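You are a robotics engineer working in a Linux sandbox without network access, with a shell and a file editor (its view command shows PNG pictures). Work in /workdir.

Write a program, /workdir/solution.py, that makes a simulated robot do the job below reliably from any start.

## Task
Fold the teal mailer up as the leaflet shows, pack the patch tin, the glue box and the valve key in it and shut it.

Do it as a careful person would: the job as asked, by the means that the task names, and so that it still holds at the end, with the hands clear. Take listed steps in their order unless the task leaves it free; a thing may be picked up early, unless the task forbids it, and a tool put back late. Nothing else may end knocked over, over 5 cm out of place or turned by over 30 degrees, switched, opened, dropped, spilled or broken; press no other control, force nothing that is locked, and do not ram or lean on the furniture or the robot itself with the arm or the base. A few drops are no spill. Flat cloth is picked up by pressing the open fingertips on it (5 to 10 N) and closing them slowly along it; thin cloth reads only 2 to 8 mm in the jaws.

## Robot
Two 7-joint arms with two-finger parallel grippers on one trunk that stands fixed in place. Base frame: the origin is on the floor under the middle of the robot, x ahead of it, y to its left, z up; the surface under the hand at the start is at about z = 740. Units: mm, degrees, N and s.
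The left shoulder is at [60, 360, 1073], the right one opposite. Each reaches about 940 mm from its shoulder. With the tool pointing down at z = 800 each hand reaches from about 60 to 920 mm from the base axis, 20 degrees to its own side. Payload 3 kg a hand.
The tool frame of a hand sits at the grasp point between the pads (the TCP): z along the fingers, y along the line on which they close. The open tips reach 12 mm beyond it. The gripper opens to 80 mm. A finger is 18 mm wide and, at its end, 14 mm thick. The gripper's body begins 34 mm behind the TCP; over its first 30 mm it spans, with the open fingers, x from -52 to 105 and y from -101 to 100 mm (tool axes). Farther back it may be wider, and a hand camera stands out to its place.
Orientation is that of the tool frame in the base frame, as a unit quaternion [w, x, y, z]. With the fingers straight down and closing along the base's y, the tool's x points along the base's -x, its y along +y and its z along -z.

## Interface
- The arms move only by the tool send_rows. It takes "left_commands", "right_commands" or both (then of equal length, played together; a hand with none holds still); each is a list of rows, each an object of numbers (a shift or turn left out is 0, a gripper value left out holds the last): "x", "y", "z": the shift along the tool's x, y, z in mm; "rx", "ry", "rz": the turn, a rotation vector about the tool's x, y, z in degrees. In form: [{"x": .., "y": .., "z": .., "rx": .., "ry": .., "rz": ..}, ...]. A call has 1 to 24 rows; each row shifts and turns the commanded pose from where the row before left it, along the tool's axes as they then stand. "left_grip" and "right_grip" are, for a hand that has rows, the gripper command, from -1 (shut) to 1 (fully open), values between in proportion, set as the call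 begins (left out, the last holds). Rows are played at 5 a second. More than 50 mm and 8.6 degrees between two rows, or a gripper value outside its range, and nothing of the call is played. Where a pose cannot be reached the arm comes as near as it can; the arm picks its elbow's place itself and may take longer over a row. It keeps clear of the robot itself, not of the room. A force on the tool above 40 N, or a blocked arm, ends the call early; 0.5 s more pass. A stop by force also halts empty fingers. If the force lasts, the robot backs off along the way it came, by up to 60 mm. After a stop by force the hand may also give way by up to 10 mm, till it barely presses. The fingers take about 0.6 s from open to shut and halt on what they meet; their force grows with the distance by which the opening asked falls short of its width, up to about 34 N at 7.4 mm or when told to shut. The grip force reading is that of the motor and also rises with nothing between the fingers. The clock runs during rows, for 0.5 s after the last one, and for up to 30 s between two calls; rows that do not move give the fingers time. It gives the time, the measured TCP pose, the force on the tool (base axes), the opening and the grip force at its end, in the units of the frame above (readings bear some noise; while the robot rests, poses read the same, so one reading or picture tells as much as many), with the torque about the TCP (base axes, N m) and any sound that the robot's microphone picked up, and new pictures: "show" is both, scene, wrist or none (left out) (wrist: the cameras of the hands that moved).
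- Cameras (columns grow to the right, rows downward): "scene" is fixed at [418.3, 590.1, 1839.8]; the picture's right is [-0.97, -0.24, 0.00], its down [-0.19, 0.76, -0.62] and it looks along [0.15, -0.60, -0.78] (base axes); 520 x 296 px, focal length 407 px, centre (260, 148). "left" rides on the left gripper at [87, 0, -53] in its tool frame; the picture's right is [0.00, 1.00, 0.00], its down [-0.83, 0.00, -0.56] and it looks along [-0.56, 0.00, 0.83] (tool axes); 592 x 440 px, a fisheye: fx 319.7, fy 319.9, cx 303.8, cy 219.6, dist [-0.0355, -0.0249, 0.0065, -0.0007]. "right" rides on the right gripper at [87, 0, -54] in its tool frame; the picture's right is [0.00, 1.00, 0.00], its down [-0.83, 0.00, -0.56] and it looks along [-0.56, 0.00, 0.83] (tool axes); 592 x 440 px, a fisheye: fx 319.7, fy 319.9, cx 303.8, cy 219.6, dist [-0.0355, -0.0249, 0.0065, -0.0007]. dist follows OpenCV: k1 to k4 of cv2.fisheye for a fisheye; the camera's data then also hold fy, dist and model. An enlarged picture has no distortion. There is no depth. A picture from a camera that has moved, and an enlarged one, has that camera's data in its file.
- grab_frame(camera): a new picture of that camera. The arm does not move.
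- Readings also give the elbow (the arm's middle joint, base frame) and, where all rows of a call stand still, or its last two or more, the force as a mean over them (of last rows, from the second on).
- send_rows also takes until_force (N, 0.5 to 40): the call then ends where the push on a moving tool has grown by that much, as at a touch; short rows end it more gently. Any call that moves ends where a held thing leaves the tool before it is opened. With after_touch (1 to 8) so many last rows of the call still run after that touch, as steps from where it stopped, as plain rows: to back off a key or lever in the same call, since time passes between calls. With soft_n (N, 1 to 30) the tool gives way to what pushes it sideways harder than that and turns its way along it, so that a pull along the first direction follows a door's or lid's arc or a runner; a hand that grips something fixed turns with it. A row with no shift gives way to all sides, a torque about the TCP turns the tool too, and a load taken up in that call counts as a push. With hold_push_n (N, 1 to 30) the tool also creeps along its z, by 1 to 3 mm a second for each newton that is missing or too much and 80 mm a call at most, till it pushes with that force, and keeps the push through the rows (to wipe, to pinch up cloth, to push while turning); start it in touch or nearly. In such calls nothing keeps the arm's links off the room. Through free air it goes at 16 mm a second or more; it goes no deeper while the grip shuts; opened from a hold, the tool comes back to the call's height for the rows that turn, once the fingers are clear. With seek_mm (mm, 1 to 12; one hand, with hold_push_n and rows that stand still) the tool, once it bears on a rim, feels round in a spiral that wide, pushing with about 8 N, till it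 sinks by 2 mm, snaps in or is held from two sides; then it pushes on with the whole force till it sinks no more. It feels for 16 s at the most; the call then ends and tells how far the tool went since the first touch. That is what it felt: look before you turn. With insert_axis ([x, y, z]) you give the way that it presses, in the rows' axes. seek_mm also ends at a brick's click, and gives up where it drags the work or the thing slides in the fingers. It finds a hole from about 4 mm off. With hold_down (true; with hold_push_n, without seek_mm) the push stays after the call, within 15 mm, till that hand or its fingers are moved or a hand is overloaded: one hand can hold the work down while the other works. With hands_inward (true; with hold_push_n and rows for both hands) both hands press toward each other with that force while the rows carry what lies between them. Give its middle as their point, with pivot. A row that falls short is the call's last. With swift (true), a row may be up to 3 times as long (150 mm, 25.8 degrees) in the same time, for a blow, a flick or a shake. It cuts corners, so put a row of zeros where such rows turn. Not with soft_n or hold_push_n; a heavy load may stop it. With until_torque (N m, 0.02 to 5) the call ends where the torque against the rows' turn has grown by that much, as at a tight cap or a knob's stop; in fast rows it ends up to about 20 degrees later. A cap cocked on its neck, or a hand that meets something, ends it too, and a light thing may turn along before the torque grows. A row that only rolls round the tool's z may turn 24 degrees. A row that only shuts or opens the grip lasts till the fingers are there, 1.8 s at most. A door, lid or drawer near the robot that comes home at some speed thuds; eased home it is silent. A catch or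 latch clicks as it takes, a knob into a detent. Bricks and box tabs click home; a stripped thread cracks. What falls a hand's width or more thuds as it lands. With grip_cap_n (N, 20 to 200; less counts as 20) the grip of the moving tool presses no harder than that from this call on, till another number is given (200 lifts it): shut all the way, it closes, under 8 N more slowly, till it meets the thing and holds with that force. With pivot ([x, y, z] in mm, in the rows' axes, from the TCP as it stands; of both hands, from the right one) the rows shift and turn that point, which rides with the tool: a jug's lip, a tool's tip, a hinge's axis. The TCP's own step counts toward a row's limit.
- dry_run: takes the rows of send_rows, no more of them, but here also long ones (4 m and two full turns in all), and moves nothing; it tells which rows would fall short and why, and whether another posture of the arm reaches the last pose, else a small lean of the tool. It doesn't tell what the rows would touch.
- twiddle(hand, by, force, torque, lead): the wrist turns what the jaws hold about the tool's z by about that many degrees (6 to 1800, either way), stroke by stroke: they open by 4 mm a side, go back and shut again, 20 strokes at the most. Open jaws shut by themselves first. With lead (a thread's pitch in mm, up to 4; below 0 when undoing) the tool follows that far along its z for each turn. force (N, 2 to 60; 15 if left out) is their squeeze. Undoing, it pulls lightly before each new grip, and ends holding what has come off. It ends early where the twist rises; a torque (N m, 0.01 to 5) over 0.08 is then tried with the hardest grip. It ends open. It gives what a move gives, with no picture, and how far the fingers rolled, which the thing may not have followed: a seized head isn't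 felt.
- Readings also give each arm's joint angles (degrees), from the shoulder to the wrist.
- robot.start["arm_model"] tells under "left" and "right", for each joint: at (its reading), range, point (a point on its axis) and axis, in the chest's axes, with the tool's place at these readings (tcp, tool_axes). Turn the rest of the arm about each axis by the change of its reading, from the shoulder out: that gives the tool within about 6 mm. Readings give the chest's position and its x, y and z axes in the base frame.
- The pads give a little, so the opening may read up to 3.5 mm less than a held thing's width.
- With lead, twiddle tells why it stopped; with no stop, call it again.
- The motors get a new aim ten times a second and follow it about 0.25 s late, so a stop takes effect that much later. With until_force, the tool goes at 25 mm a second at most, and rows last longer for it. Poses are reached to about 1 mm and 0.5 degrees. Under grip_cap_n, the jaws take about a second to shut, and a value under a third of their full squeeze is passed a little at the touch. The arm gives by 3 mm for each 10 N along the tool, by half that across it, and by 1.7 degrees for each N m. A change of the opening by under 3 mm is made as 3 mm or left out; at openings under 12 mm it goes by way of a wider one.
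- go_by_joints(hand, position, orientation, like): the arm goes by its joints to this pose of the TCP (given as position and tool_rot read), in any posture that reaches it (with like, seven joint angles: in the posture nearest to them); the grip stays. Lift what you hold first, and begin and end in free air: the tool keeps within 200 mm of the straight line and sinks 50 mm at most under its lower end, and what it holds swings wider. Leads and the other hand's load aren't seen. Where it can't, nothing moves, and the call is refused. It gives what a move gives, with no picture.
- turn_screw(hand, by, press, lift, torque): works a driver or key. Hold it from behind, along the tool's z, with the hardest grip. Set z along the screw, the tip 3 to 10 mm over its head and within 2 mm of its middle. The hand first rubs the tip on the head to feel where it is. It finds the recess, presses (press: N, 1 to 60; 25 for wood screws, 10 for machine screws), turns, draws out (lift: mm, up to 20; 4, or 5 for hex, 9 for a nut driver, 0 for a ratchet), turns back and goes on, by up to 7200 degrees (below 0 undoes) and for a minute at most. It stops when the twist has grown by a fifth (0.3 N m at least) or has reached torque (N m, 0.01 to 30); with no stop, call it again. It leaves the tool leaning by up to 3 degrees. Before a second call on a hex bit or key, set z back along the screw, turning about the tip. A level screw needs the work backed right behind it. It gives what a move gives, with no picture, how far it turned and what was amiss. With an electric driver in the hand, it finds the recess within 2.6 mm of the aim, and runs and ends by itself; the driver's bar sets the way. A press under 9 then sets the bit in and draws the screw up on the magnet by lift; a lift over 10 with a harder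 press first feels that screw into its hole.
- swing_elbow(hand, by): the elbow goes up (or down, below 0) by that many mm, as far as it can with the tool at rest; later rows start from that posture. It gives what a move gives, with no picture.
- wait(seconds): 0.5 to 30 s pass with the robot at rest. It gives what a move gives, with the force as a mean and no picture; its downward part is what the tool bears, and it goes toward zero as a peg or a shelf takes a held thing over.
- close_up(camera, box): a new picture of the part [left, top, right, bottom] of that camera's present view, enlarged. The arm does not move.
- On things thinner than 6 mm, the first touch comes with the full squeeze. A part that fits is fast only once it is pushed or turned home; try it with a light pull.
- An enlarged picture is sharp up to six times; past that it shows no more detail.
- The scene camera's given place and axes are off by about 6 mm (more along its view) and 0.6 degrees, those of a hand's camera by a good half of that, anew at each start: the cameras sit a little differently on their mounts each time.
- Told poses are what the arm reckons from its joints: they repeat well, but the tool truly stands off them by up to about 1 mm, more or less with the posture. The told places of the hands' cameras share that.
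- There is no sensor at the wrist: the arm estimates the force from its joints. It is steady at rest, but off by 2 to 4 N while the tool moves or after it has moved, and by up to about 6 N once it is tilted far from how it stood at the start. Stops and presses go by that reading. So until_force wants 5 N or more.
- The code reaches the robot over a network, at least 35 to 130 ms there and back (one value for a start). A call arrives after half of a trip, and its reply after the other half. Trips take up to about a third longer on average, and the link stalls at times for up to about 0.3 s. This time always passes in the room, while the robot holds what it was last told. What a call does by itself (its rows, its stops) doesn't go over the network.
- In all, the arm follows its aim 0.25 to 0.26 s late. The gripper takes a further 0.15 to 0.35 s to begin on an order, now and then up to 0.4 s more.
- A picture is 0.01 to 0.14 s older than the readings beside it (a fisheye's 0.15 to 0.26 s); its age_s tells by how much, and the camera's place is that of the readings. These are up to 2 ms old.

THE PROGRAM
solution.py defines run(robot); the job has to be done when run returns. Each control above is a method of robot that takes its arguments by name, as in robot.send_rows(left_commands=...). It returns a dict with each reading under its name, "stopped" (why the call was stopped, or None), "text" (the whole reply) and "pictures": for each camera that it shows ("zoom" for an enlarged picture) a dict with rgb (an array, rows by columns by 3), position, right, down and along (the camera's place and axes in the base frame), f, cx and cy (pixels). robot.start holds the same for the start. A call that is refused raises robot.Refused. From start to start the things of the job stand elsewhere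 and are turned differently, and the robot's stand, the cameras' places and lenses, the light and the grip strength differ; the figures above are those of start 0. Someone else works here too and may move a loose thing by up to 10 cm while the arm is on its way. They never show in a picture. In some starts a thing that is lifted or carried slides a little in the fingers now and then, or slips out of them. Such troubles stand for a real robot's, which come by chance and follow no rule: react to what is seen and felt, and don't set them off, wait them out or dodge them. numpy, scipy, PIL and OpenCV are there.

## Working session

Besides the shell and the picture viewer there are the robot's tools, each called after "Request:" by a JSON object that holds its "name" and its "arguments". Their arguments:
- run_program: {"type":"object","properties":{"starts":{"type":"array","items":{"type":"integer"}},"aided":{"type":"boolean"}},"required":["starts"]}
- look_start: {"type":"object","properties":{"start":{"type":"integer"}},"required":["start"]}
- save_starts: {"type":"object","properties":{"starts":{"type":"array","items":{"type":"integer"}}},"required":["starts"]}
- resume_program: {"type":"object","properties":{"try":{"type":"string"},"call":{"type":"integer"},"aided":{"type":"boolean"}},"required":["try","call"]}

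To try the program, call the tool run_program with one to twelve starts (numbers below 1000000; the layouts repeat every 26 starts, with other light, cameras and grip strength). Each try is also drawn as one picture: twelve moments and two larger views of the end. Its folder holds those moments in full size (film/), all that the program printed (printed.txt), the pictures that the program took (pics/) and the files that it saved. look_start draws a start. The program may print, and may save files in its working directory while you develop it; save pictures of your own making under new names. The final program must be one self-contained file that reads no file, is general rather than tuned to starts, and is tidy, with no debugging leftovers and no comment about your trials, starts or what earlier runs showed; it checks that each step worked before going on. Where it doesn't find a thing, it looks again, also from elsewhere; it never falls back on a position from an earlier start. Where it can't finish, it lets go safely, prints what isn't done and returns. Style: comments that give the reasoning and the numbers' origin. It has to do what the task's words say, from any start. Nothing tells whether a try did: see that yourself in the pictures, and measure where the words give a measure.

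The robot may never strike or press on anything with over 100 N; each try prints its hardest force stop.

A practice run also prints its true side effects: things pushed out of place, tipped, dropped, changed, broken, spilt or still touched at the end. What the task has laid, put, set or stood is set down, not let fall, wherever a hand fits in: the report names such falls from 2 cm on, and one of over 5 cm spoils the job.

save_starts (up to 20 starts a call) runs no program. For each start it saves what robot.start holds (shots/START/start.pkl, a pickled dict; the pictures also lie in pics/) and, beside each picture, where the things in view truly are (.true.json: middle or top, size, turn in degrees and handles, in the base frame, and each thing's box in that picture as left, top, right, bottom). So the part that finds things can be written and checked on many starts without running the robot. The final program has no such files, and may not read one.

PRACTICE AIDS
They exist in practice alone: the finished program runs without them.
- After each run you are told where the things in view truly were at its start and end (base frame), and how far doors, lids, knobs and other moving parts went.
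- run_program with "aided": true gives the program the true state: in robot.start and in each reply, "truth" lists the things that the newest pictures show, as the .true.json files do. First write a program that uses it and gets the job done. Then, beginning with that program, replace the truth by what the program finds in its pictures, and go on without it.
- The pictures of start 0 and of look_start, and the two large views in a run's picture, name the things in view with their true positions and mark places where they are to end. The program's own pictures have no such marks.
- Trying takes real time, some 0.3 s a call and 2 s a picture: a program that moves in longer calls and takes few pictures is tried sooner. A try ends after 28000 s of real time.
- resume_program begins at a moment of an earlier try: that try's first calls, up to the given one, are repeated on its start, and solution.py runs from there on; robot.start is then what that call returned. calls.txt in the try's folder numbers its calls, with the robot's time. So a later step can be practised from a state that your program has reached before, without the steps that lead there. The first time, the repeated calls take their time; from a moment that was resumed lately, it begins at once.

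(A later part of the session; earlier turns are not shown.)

Request:
{"name": "run_program", "arguments": {"starts": [0,2,3,5,6,8], "aided": true}}

```text
start 0: the program ran to its end; ended at 98 s after 64 calls; force stops 0; side effects: none; picture: runs/067_start0/film.png
truly, at the start (base frame, mm): teal mailer middle [546.0, -165.0, 742.0], turned -112.0 degrees; patch tin middle [590.0, 109.0, 748.0], turned -172.0 degrees; teal mailer inside top [549.0, -167.0, 743.0], turned -112.0 degrees; glue box middle [459.0, -467.0, 748.0], turned 111.0 degrees; valve key middle [573.0, -454.0, 748.0], turned 155.0 degrees; teal mailer right inner wall middle [478.0, -334.0, 742.0], turned to -0.0 degrees (shut 90.0, open 0.0); teal mailer right wall top middle [490.0, -304.0, 742.0], turned to -0.0 degrees (shut 90.0, open 0.0); teal mailer left inner wall middle [613.0, 3.0, 742.0], turned to -0.0 degrees (shut 90.0, open 0.0); teal mailer left wall top middle [602.0, -26.0, 742.0], turned to -0.0 degrees (shut 90.0, open 0.0); teal mailer right outer wall middle [502.0, -274.0, 742.0], turned to 0.0 degrees (shut 90.0, open 0.0); teal mailer left outer wall middle [590.0, -56.0, 742.0], turned to 0.0 degrees (shut 90.0, open 0.0); teal mailer left front ear middle [512.0, -36.0, 742.0], turned to 0.0 degrees (shut 90.0, open 0.0); teal mailer right back ear middle [579.0, -295.0, 741.0], turned to -0.0 degrees (shut 90.0, open 0.0); teal mailer left back ear middle [659.0, -95.0, 741.0], turned to 0.0 degrees (shut 90.0, open 0.0); teal mailer right lid wing middle [657.0, -316.0, 741.0], turned to 0.0 degrees (shut 90.0, open 0.0); teal mailer right front ear middle [432.0, -235.0, 742.0], turned to 0.0 degrees (shut 90.0, open 0.0)
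truly, at the end (base frame, mm): teal mailer middle [546.0, -165.0, 742.0], turned -112.0 degrees; patch tin middle [590.0, 109.0, 748.0], turned -172.0 degrees; teal mailer inside top [549.0, -167.0, 743.0], turned -112.0 degrees; glue box middle [459.0, -467.0, 748.0], turned 111.0 degrees; valve key middle [573.0, -454.0, 748.0], turned 155.0 degrees; teal mailer right inner wall middle [478.0, -334.0, 742.0], turned to -0.0 degrees (shut 90.0, open 0.0); teal mailer right wall top middle [490.0, -304.0, 742.0], turned to -0.0 degrees (shut 90.0, open 0.0); teal mailer right outer wall middle [502.0, -274.0, 742.0], turned to 0.0 degrees (shut 90.0, open 0.0); teal mailer right back ear middle [579.0, -295.0, 741.0], turned to -0.0 degrees (shut 90.0, open 0.0); teal mailer right front ear middle [432.0, -235.0, 742.0], turned to 0.0 degrees (shut 90.0, open 0.0); teal mailer right lid wing middle [657.0, -316.0, 741.0], turned to 0.0 degrees (shut 90.0, open 0.0); teal mailer front wall middle [471.0, -135.0, 742.0], turned to -0.0 degrees (shut 90.0, open 0.0); teal mailer back wall middle [620.0, -196.0, 741.0], turned to -0.0 degrees (shut 90.0, open 0.0); teal mailer lid middle [694.0, -225.0, 741.0], turned to 0.0 degrees (shut 90.0, open 0.0); teal mailer tuck flap middle [763.0, -253.0, 741.0], turned to 0.0 degrees (shut 90.0, open 0.0); teal mailer left outer wall middle [590.0, -56.0, 742.0], turned to 0.0 degrees (shut 90.0, open 0.0)
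truly, parts that move: teal mailer right inner wall turns from 90 (shut) to 0 (open) degrees: -0 at the start, -0 to -0 on the way, -0 at the end; teal mailer right wall top turns from 90 (shut) to 0 (open) degrees: -0 at the start, -0 to -0 on the way, -0 at the end; teal mailer left inner wall turns from 90 (shut) to 0 (open) degrees: -0 at the start, -0 to -0 on the way, -0 at the end; teal mailer left wall top turns from 90 (shut) to 0 (open) degrees: -0 at the start, -0 to -0 on the way, -0 at the end; teal mailer right outer wall turns from 90 (shut) to 0 (open) degrees: 0 at the start, 0 to 0 on the way, 0 at the end; teal mailer left outer wall turns from 90 (shut) to 0 (open) degrees: 0 at the start, 0 to 0 on the way, 0 at the end; teal mailer left front ear turns from 90 (shut) to 0 (open) degrees: 0 at the start, 0 to 0 on the way, 0 at the end; teal mailer right back ear turns from 90 (shut) to 0 (open) degrees: -0 at the start, -0 to -0 on the way, -0 at the end
n64 Not done: the glue box is not to be seen

start 2: the program ran to its end; ended at 1060 s after 543 calls; force stops 1, the hardest at 54 N; side effects: none; picture: runs/067_start2/film.png
truly, at the start (base frame, mm): teal mailer middle [571.0, -33.0, 742.0], turned -63.0 degrees; patch tin middle [576.0, 194.0, 748.0], turned 173.0 degrees; teal mailer inside top [574.0, -31.0, 743.0], turned -63.0 degrees; glue box middle [507.0, -455.0, 748.0], turned -88.0 degrees; valve key middle [614.0, -309.0, 748.0], turned 112.0 degrees; teal mailer right front ear middle [550.0, -164.0, 742.0], turned to 0.0 degrees (shut 90.0, open 0.0); teal mailer right inner wall middle [654.0, -193.0, 742.0], turned to -0.0 degrees (shut 90.0, open 0.0); teal mailer right wall top middle [640.0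, -166.0, 742.0], turned to -0.0 degrees (shut 90.0, open 0.0); teal mailer right outer wall middle [625.0, -137.0, 742.0], turned to 0.0 degrees (shut 90.0, open 0.0); teal mailer front wall middle [499.0, -70.0, 742.0], turned to -0.0 degrees (shut 90.0, open 0.0); teal mailer left back ear middle [591.0, 99.0, 741.0], turned to 0.0 degrees (shut 90.0, open 0.0); teal mailer left lid wing middle [667.0, 128.0, 741.0], turned to 0.0 degrees (shut 90.0, open 0.0); teal mailer left wall top middle [501.0, 100.0, 742.0], turned to -0.0 degrees (shut 90.0, open 0.0); teal mailer left outer wall middle [516.0, 72.0, 742.0], turned to 0.0 degrees (shut 90.0, open 0.0); teal mailer left inner wall middle [487.0, 128.0, 742.0], turned to -0.0 degrees (shut 90.0, open 0.0); teal mailer right back ear middle [690.0, -91.0, 741.0], turned to -0.0 degrees (shut 90.0, open 0.0)
truly, at the end (base frame, mm): teal mailer right wall top middle [570.0, -86.0, 800.0], turned to 81.9 degrees (shut 90.0, open 0.0); teal mailer left wall top middle [554.0, 83.0, 800.0], turned to 78.8 degrees (shut 90.0, open 0.0); teal mailer right outer wall middle [570.0, -89.0, 771.0], turned to 89.6 degrees (shut 90.0, open 0.0); teal mailer left outer wall middle [554.0, 87.0, 771.0], turned to 89.6 degrees (shut 90.0, open 0.0); teal mailer right inner wall middle [569.0, -82.0, 772.0], turned to 97.3 degrees (shut 90.0, open 0.0); teal mailer left inner wall middle [554.0, 80.0, 773.0], turned to 100.4 degrees (shut 90.0, open 0.0); teal mailer left lid wing middle [556.0, 73.0, 776.0], turned to 97.7 degrees (shut 90.0, open 0.0); teal mailer lid middle [562.0, -1.0, 797.0], turned to 91.3 degrees (shut 90.0, open 0.0); teal mailer front wall middle [510.0, -6.0, 770.0], turned to 89.1 degrees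 (shut 90.0, open 0.0); teal mailer tuck flap middle [513.0, -6.0, 769.0], turned to 88.2 degrees (shut 90.0, open 0.0); teal mailer back wall middle [613.0, 3.0, 771.0], turned to 91.3 degrees (shut 90.0, open 0.0)
truly, parts that move: teal mailer right front ear turns from 90 (shut) to 0 (open) degrees: 0 at the start, -49.4 to 172 on the way, 89.4 at the end; teal mailer right inner wall turns from 90 (shut) to 0 (open) degrees: -0 at the start, -0 to 110 on the way, 97.3 at the end; teal mailer right wall top turns from 90 (shut) to 0 (open) degrees: -0 at the start, -0 to 99.4 on the way, 81.9 at the end; teal mailer right outer wall turns from 90 (shut) to 0 (open) degrees: 0 at the start, 0 to 90.4 on the way, 89.6 at the end; teal mailer front wall turns from 90 (shut) to 0 (open) degrees: -0 at the start, -0 to 152.6 on the way, 89.1 at the end; teal mailer left back ear turns from 90 (shut) to 0 (open) degrees: 0 at the start, -6.6 to 90 on the way, 89.5 at the end; teal mailer left lid wing turns from 90 (shut) to 0 (open) degrees: 0 at the start, 0 to 163.4 on the way, 97.7 at the end; teal mailer left wall top turns from 90 (shut) to 0 (open) degrees: -0 at the start, -0.1 to 95.8 on the way, 78.8 at the end
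n381 pack the valve key: the fingers closed to 0.0 mm
n543 The mailer is folded, packed and shut.

start 3: the program ran to its end; ended at 23 s after 14 calls; force stops 0; side effects: none; picture: runs/067_start3/film.png
truly, at the start (base frame, mm): teal mailer middle [523.0, -224.0, 742.0], turned -81.0 degrees; patch tin middle [540.0, 140.0, 748.0], turned 179.0 degrees; teal mailer inside top [527.0, -223.0, 743.0], turned -81.0 degrees; glue box middle [500.0, -507.0, 748.0], turned 54.0 degrees; valve key middle [701.0, -490.0, 748.0], turned 128.0 degrees; teal mailer left inner wall middle [494.0, -45.0, 742.0], turned to -0.0 degrees (shut 90.0, open 0.0); teal mailer left wall top middle [499.0, -76.0, 742.0], turned to -0.0 degrees (shut 90.0, open 0.0); teal mailer left outer wall middle [504.0, -108.0, 742.0], turned to 0.0 degrees (shut 90.0, open 0.0); teal mailer right front ear middle [462.0, -343.0, 741.0], turned to 0.0 degrees (shut 90.0, open 0.0); teal mailer right inner wall middle [552.0, -403.0, 742.0], turned to -0.0 degrees (shut 90.0, open 0.0); teal mailer left front ear middle [428.0, -131.0, 742.0], turned to 0.0 degrees (shut 90.0, open 0.0); teal mailer left back ear middle [584.0, -105.0, 742.0], turned to -0.0 degrees (shut 90.0, open 0.0); teal mailer right wall top middle [547.0, -372.0, 742.0], turned to -0.0 degrees (shut 90.0, open 0.0); teal mailer right outer wall middle [542.0, -340.0, 742.0], turned to 0.0 degrees (shut 90.0, open 0.0); teal mailer left lid wing middle [665.0, -101.0, 741.0], turned to 0.0 degrees (shut 90.0, open 0.0); teal mailer front wall middle [444.0, -237.0, 742.0], turned to -0.0 degrees (shut 90.0, open 0.0)
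truly, at the end (base frame, mm): teal mailer middle [523.0, -224.0, 742.0], turned -81.0 degrees; patch tin middle [540.0, 140.0, 748.0], turned 179.0 degrees; teal mailer inside top [527.0, -223.0, 743.0], turned -81.0 degrees; glue box middle [500.0, -507.0, 748.0], turned 54.0 degrees; valve key middle [701.0, -490.0, 748.0], turned 128.0 degrees; teal mailer back wall middle [603.0, -211.0, 741.0], turned to -0.0 degrees (shut 90.0, open 0.0); teal mailer left back ear middle [584.0, -105.0, 742.0], turned to -0.0 degrees (shut 90.0, open 0.0); teal mailer left outer wall middle [504.0, -108.0, 742.0], turned to 0.0 degrees (shut 90.0, open 0.0); teal mailer front wall middle [444.0, -237.0, 742.0], turned to -0.0 degrees (shut 90.0, open 0.0); teal mailer lid middle [680.0, -198.0, 741.0], turned to 0.0 degrees (shut 90.0, open 0.0); teal mailer right back ear middle [618.0, -317.0, 741.0], turned to -0.0 degrees (shut 90.0, open 0.0); teal mailer right outer wall middle [542.0, -340.0, 742.0], turned to 0.0 degrees (shut 90.0, open 0.0); teal mailer left wall top middle [499.0, -76.0, 742.0], turned to -0.0 degrees (shut 90.0, open 0.0); teal mailer left front ear middle [428.0, -131.0, 742.0], turned to 0.0 degrees (shut 90.0, open 0.0); teal mailer left lid wing middle [665.0, -101.0, 741.0], turned to 0.0 degrees (shut 90.0, open 0.0); teal mailer right front ear middle [462.0, -343.0, 741.0], turned to 0.0 degrees (shut 90.0, open 0.0)
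truly, parts that move: teal mailer left inner wall turns from 90 (shut) to 0 (open) degrees: -0 at the start, -0 to -0 on the way, -0 at the end; teal mailer left wall top turns from 90 (shut) to 0 (open) degrees: -0 at the start, -0 to -0 on the way, -0 at the end; teal mailer left outer wall turns from 90 (shut) to 0 (open) degrees: 0 at the start, 0 to 0 on the way, 0 at the end; teal mailer right front ear turns from 90 (shut) to 0 (open) degrees: 0 at the start, 0 to 0 on the way, 0 at the end; teal mailer right inner wall turns from 90 (shut) to 0 (open) degrees: -0 at the start, -0 to -0 on the way, -0 at the end; teal mailer left front ear turns from 90 (shut) to 0 (open) degrees: 0 at the start, 0 to 0 on the way, 0 at the end; teal mailer left back ear turns from 90 (shut) to 0 (open) degrees: -0 at the start, -0 to -0 on the way, -0 at the end; teal mailer right wall top turns from 90 (shut) to 0 (open) degrees: -0 at the start, -0 to -0 on the way, -0 at the end
n14 Not done: a pose is out of reach

start 5: the program ran to its end; ended at 1036 s after 513 calls; force stops 1, the hardest at 40 N; side effects: none; picture: runs/067_start5/film.png
truly, at the start (base frame, mm): teal mailer middle [574.0, -62.0, 742.0], turned -88.0 degrees; patch tin middle [713.0, 197.0, 748.0], turned -168.0 degrees; teal mailer inside top [578.0, -62.0, 743.0], turned -88.0 degrees; glue box middle [794.0, -274.0, 748.0], turned -123.0 degrees; valve key middle [699.0, -385.0, 748.0], turned -101.0 degrees; teal mailer right inner wall middle [582.0, -243.0, 742.0], turned to -0.0 degrees (shut 90.0, open 0.0); teal mailer left inner wall middle [566.0, 119.0, 742.0], turned to -0.0 degrees (shut 90.0, open 0.0); teal mailer left wall top middle [568.0, 88.0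, 742.0], turned to -0.0 degrees (shut 90.0, open 0.0); teal mailer right wall top middle [580.0, -212.0, 742.0], turned to -0.0 degrees (shut 90.0, open 0.0); teal mailer right front ear middle [500.0, -173.0, 742.0], turned to 0.0 degrees (shut 90.0, open 0.0); teal mailer left outer wall middle [569.0, 55.0, 742.0], turned to 0.0 degrees (shut 90.0, open 0.0); teal mailer right outer wall middle [579.0, -179.0, 742.0], turned to 0.0 degrees (shut 90.0, open 0.0); teal mailer left front ear middle [490.0, 42.0, 742.0], turned to 0.0 degrees (shut 90.0, open 0.0); teal mailer left back ear middle [648.0, 49.0, 741.0], turned to 0.0 degrees (shut 90.0, open 0.0); teal mailer right back ear middle [658.0, -166.0, 742.0], turned to -0.0 degrees (shut 90.0, open 0.0); teal mailer left lid wing middle [729.0, 43.0, 741.0], turned to 0.0 degrees (shut 90.0, open 0.0)
truly, at the end (base frame, mm): teal mailer left wall top middle [560.0, 78.0, 800.0], turned to 83.6 degrees (shut 90.0, open 0.0); teal mailer right wall top middle [563.0, -92.0, 800.0], turned to 82.9 degrees (shut 90.0, open 0.0); teal mailer left outer wall middle [559.0, 82.0, 771.0], turned to 89.6 degrees (shut 90.0, open 0.0); teal mailer right outer wall middle [563.0, -95.0, 771.0], turned to 89.6 degrees (shut 90.0, open 0.0); teal mailer left inner wall middle [560.0, 74.0, 772.0], turned to 95.6 degrees (shut 90.0, open 0.0); teal mailer right inner wall middle [563.0, -88.0, 772.0], turned to 96.3 degrees (shut 90.0, open 0.0); teal mailer left lid wing middle [561.0, 65.0, 777.0], turned to 103.2 degrees (shut 90.0, open 0.0); teal mailer lid middle [562.0, -7.0, 797.0], turned to 91.3 degrees (shut 90.0, open 0.0); teal mailer front wall middle [509.0, -8.0, 770.0], turned to 89.1 degrees (shut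 90.0, open 0.0); teal mailer tuck flap middle [512.0, -8.0, 769.0], turned to 88.2 degrees (shut 90.0, open 0.0); teal mailer back wall middle [612.0, -6.0, 771.0], turned to 91.3 degrees (shut 90.0, open 0.0)
truly, parts that move: teal mailer right inner wall turns from 90 (shut) to 0 (open) degrees: -0 at the start, -0 to 102.3 on the way, 96.3 at the end; teal mailer left inner wall turns from 90 (shut) to 0 (open) degrees: -0 at the start, -0 to 96.3 on the way, 95.6 at the end; teal mailer left wall top turns from 90 (shut) to 0 (open) degrees: -0 at the start, -0.1 to 97 on the way, 83.6 at the end; teal mailer right wall top turns from 90 (shut) to 0 (open) degrees: -0 at the start, -0 to 99.2 on the way, 82.9 at the end; teal mailer right front ear turns from 90 (shut) to 0 (open) degrees: 0 at the start, -27.9 to 172 on the way, 89.4 at the end; teal mailer left outer wall turns from 90 (shut) to 0 (open) degrees: 0 at the start, 0 to 90.4 on the way, 89.6 at the end; teal mailer right outer wall turns from 90 (shut) to 0 (open) degrees: 0 at the start, 0 to 90.4 on the way, 89.6 at the end; teal mailer left front ear turns from 90 (shut) to 0 (open) degrees: 0 at the start, -27.9 to 172 on the way, 89.4 at the end
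n513 The mailer is folded, packed and shut.

start 6: the program ran to its end; ended at 100 s after 64 calls; force stops 0; side effects: none; picture: runs/067_start6/film.png
truly, at the start (base frame, mm): teal mailer middle [551.0, -71.0, 742.0], turned -103.0 degrees; patch tin middle [510.0, 188.0, 748.0], turned -118.0 degrees; teal mailer inside top [555.0, -72.0, 743.0], turned -103.0 degrees; glue box middle [543.0, -387.0, 748.0], turned 134.0 degrees; valve key middle [622.0, -283.0, 748.0], turned -71.0 degrees; teal mailer left inner wall middle [590.0, 106.0, 742.0], turned to -0.0 degrees (shut 90.0, open 0.0); teal mailer left wall top middle [583.0, 75.0, 742.0], turned to -0.0 degrees (shut 90.0, open 0.0); teal mailer left outer wall middle [576.0, 44.0, 742.0], turned to 0.0 degrees (shut 90.0, open 0.0); teal mailer left front ear middle [497.0, 51.0, 742.0], turned to 0.0 degrees (shut 90.0, open 0.0); teal mailer left back ear middle [651.0, 17.0, 742.0], turned to -0.0 degrees (shut 90.0, open 0.0); teal mailer right inner wall middle [511.0, -248.0, 742.0], turned to -0.0 degrees (shut 90.0, open 0.0); teal mailer right wall top middle [518.0, -217.0, 742.0], turned to -0.0 degrees (shut 90.0, open 0.0); teal mailer right outer wall middle [525.0, -186.0, 742.0], turned to 0.0 degrees (shut 90.0, open 0.0); teal mailer front wall middle [472.0, -54.0, 741.0], turned to -0.0 degrees (shut 90.0, open 0.0); teal mailer left lid wing middle [728.0, -10.0, 741.0], turned to 0.0 degrees (shut 90.0, open 0.0); teal mailer right back ear middle [605.0, -193.0, 741.0], turned to -0.0 degrees (shut 90.0, open 0.0)
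truly, at the end (base frame, mm): teal mailer middle [551.0, -71.0, 742.0], turned -103.0 degrees; patch tin middle [510.0, 188.0, 748.0], turned -118.0 degrees; teal mailer inside top [555.0, -72.0, 743.0], turned -103.0 degrees; glue box middle [543.0, -387.0, 748.0], turned 134.0 degrees; valve key middle [622.0, -283.0, 748.0], turned -71.0 degrees; teal mailer right inner wall middle [511.0, -248.0, 742.0], turned to -0.0 degrees (shut 90.0, open 0.0); teal mailer right wall top middle [518.0, -217.0, 742.0], turned to -0.0 degrees (shut 90.0, open 0.0); teal mailer right outer wall middle [525.0, -186.0, 742.0], turned to 0.0 degrees (shut 90.0, open 0.0); teal mailer right front ear middle [450.0, -159.0, 741.0], turned to 0.0 degrees (shut 90.0, open 0.0); teal mailer right back ear middle [605.0, -193.0, 741.0], turned to -0.0 degrees (shut 90.0, open 0.0); teal mailer right lid wing middle [685.0, -201.0, 741.0], turned to 0.0 degrees (shut 90.0, open 0.0); teal mailer left inner wall middle [590.0, 106.0, 742.0], turned to -0.0 degrees (shut 90.0, open 0.0); teal mailer left wall top middle [583.0, 75.0, 742.0], turned to -0.0 degrees (shut 90.0, open 0.0); teal mailer front wall middle [472.0, -54.0, 741.0], turned to -0.0 degrees (shut 90.0, open 0.0); teal mailer left front ear middle [497.0, 51.0, 742.0], turned to 0.0 degrees (shut 90.0, open 0.0); teal mailer back wall middle [629.0, -89.0, 741.0], turned to -0.0 degrees (shut 90.0, open 0.0)
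truly, parts that move: teal mailer left inner wall turns from 90 (shut) to 0 (open) degrees: -0 at the start, -0 to -0 on the way, -0 at the end; teal mailer left wall top turns from 90 (shut) to 0 (open) degrees: -0 at the start, -0 to -0 on the way, -0 at the end; teal mailer left outer wall turns from 90 (shut) to 0 (open) degrees: 0 at the start, 0 to 0 on the way, 0 at the end; teal mailer left front ear turns from 90 (shut) to 0 (open) degrees: 0 at the start, 0 to 0 on the way, 0 at the end; teal mailer left back ear turns from 90 (shut) to 0 (open) degrees: -0 at the start, -0 to -0 on the way, -0 at the end; teal mailer right inner wall turns from 90 (shut) to 0 (open) degrees: -0 at the start, -0 to -0 on the way, -0 at the end; teal mailer right wall top turns from 90 (shut) to 0 (open) degrees: -0 at the start, -0 to -0 on the way, -0 at the end; teal mailer right outer wall turns from 90 (shut) to 0 (open) degrees: 0 at the start, 0 to 0 on the way, 0 at the end
n64 Not done: the glue box is not to be seen

start 8: the program ran to its end; ended at 1075 s after 529 calls; force stops 0; side effects: none; picture: runs/067_start8/film.png
truly, at the start (base frame, mm): teal mailer middle [614.0, -112.0, 742.0], turned -113.0 degrees; patch tin middle [804.0, 213.0, 748.0], turned 41.0 degrees; teal mailer inside top [617.0, -114.0, 743.0], turned -113.0 degrees; glue box middle [723.0, -351.0, 748.0], turned -18.0 degrees; valve key middle [510.0, -377.0, 748.0], turned 96.0 degrees; teal mailer left inner wall middle [686.0, 54.0, 742.0], turned to -0.0 degrees (shut 90.0, open 0.0); teal mailer right inner wall middle [541.0, -279.0, 742.0], turned to -0.0 degrees (shut 90.0, open 0.0); teal mailer right front ear middle [498.0, -179.0, 742.0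], turned to 0.0 degrees (shut 90.0, open 0.0); teal mailer right wall top middle [554.0, -250.0, 742.0], turned to -0.0 degrees (shut 90.0, open 0.0); teal mailer left wall top middle [673.0, 25.0, 742.0], turned to -0.0 degrees (shut 90.0, open 0.0); teal mailer right outer wall middle [567.0, -220.0, 742.0], turned to 0.0 degrees (shut 90.0, open 0.0); teal mailer left front ear middle [584.0, 18.0, 742.0], turned to 0.0 degrees (shut 90.0, open 0.0); teal mailer left outer wall middle [660.0, -4.0, 742.0], turned to 0.0 degrees (shut 90.0, open 0.0); teal mailer right back ear middle [643.0, -242.0, 741.0], turned to -0.0 degrees (shut 90.0, open 0.0); teal mailer front wall middle [540.0, -80.0, 742.0], turned to -0.0 degrees (shut 90.0, open 0.0); teal mailer left back ear middle [729.0, -45.0, 741.0], turned to 0.0 degrees (shut 90.0, open 0.0)
truly, at the end (base frame, mm): teal mailer right wall top middle [568.0, -91.0, 800.0], turned to 84.1 degrees (shut 90.0, open 0.0); teal mailer left wall top middle [559.0, 79.0, 800.0], turned to 83.4 degrees (shut 90.0, open 0.0); teal mailer right outer wall middle [568.0, -94.0, 771.0], turned to 89.5 degrees (shut 90.0, open 0.0); teal mailer left outer wall middle [559.0, 83.0, 771.0], turned to 89.6 degrees (shut 90.0, open 0.0); teal mailer right inner wall middle [568.0, -87.0, 772.0], turned to 95.1 degrees (shut 90.0, open 0.0); teal mailer left inner wall middle [559.0, 75.0, 772.0], turned to 95.8 degrees (shut 90.0, open 0.0); teal mailer left lid wing middle [560.0, 67.0, 777.0], turned to 101.5 degrees (shut 90.0, open 0.0); teal mailer lid middle [564.0, -6.0, 797.0], turned to 91.3 degrees (shut 90.0, open 0.0); teal mailer front wall middle [511.0, -9.0, 770.0], turned to 89.1 degrees (shut 90.0, open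 0.0); teal mailer tuck flap middle [514.0, -8.0, 769.0], turned to 88.2 degrees (shut 90.0, open 0.0); teal mailer back wall middle [614.0, -3.0, 771.0], turned to 91.3 degrees (shut 90.0, open 0.0)
truly, parts that move: teal mailer left inner wall turns from 90 (shut) to 0 (open) degrees: -0 at the start, -0 to 110 on the way, 95.8 at the end; teal mailer right inner wall turns from 90 (shut) to 0 (open) degrees: -0 at the start, -0 to 110.3 on the way, 95.1 at the end; teal mailer right front ear turns from 90 (shut) to 0 (open) degrees: 0 at the start, -28.1 to 172 on the way, 89.4 at the end; teal mailer right wall top turns from 90 (shut) to 0 (open) degrees: -0 at the start, -0 to 99.3 on the way, 84.1 at the end; teal mailer left wall top turns from 90 (shut) to 0 (open) degrees: -0 at the start, -0.1 to 97.7 on the way, 83.4 at the end; teal mailer right outer wall turns from 90 (shut) to 0 (open) degrees: 0 at the start, 0 to 90.4 on the way, 89.5 at the end; teal mailer left front ear turns from 90 (shut) to 0 (open) degrees: 0 at the start, -28.1 to 172 on the way, 89.4 at the end; teal mailer left outer wall turns from 90 (shut) to 0 (open) degrees: 0 at the start, 0 to 90.4 on the way, 89.6 at the end
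n529 The mailer is folded, packed and shut.
```

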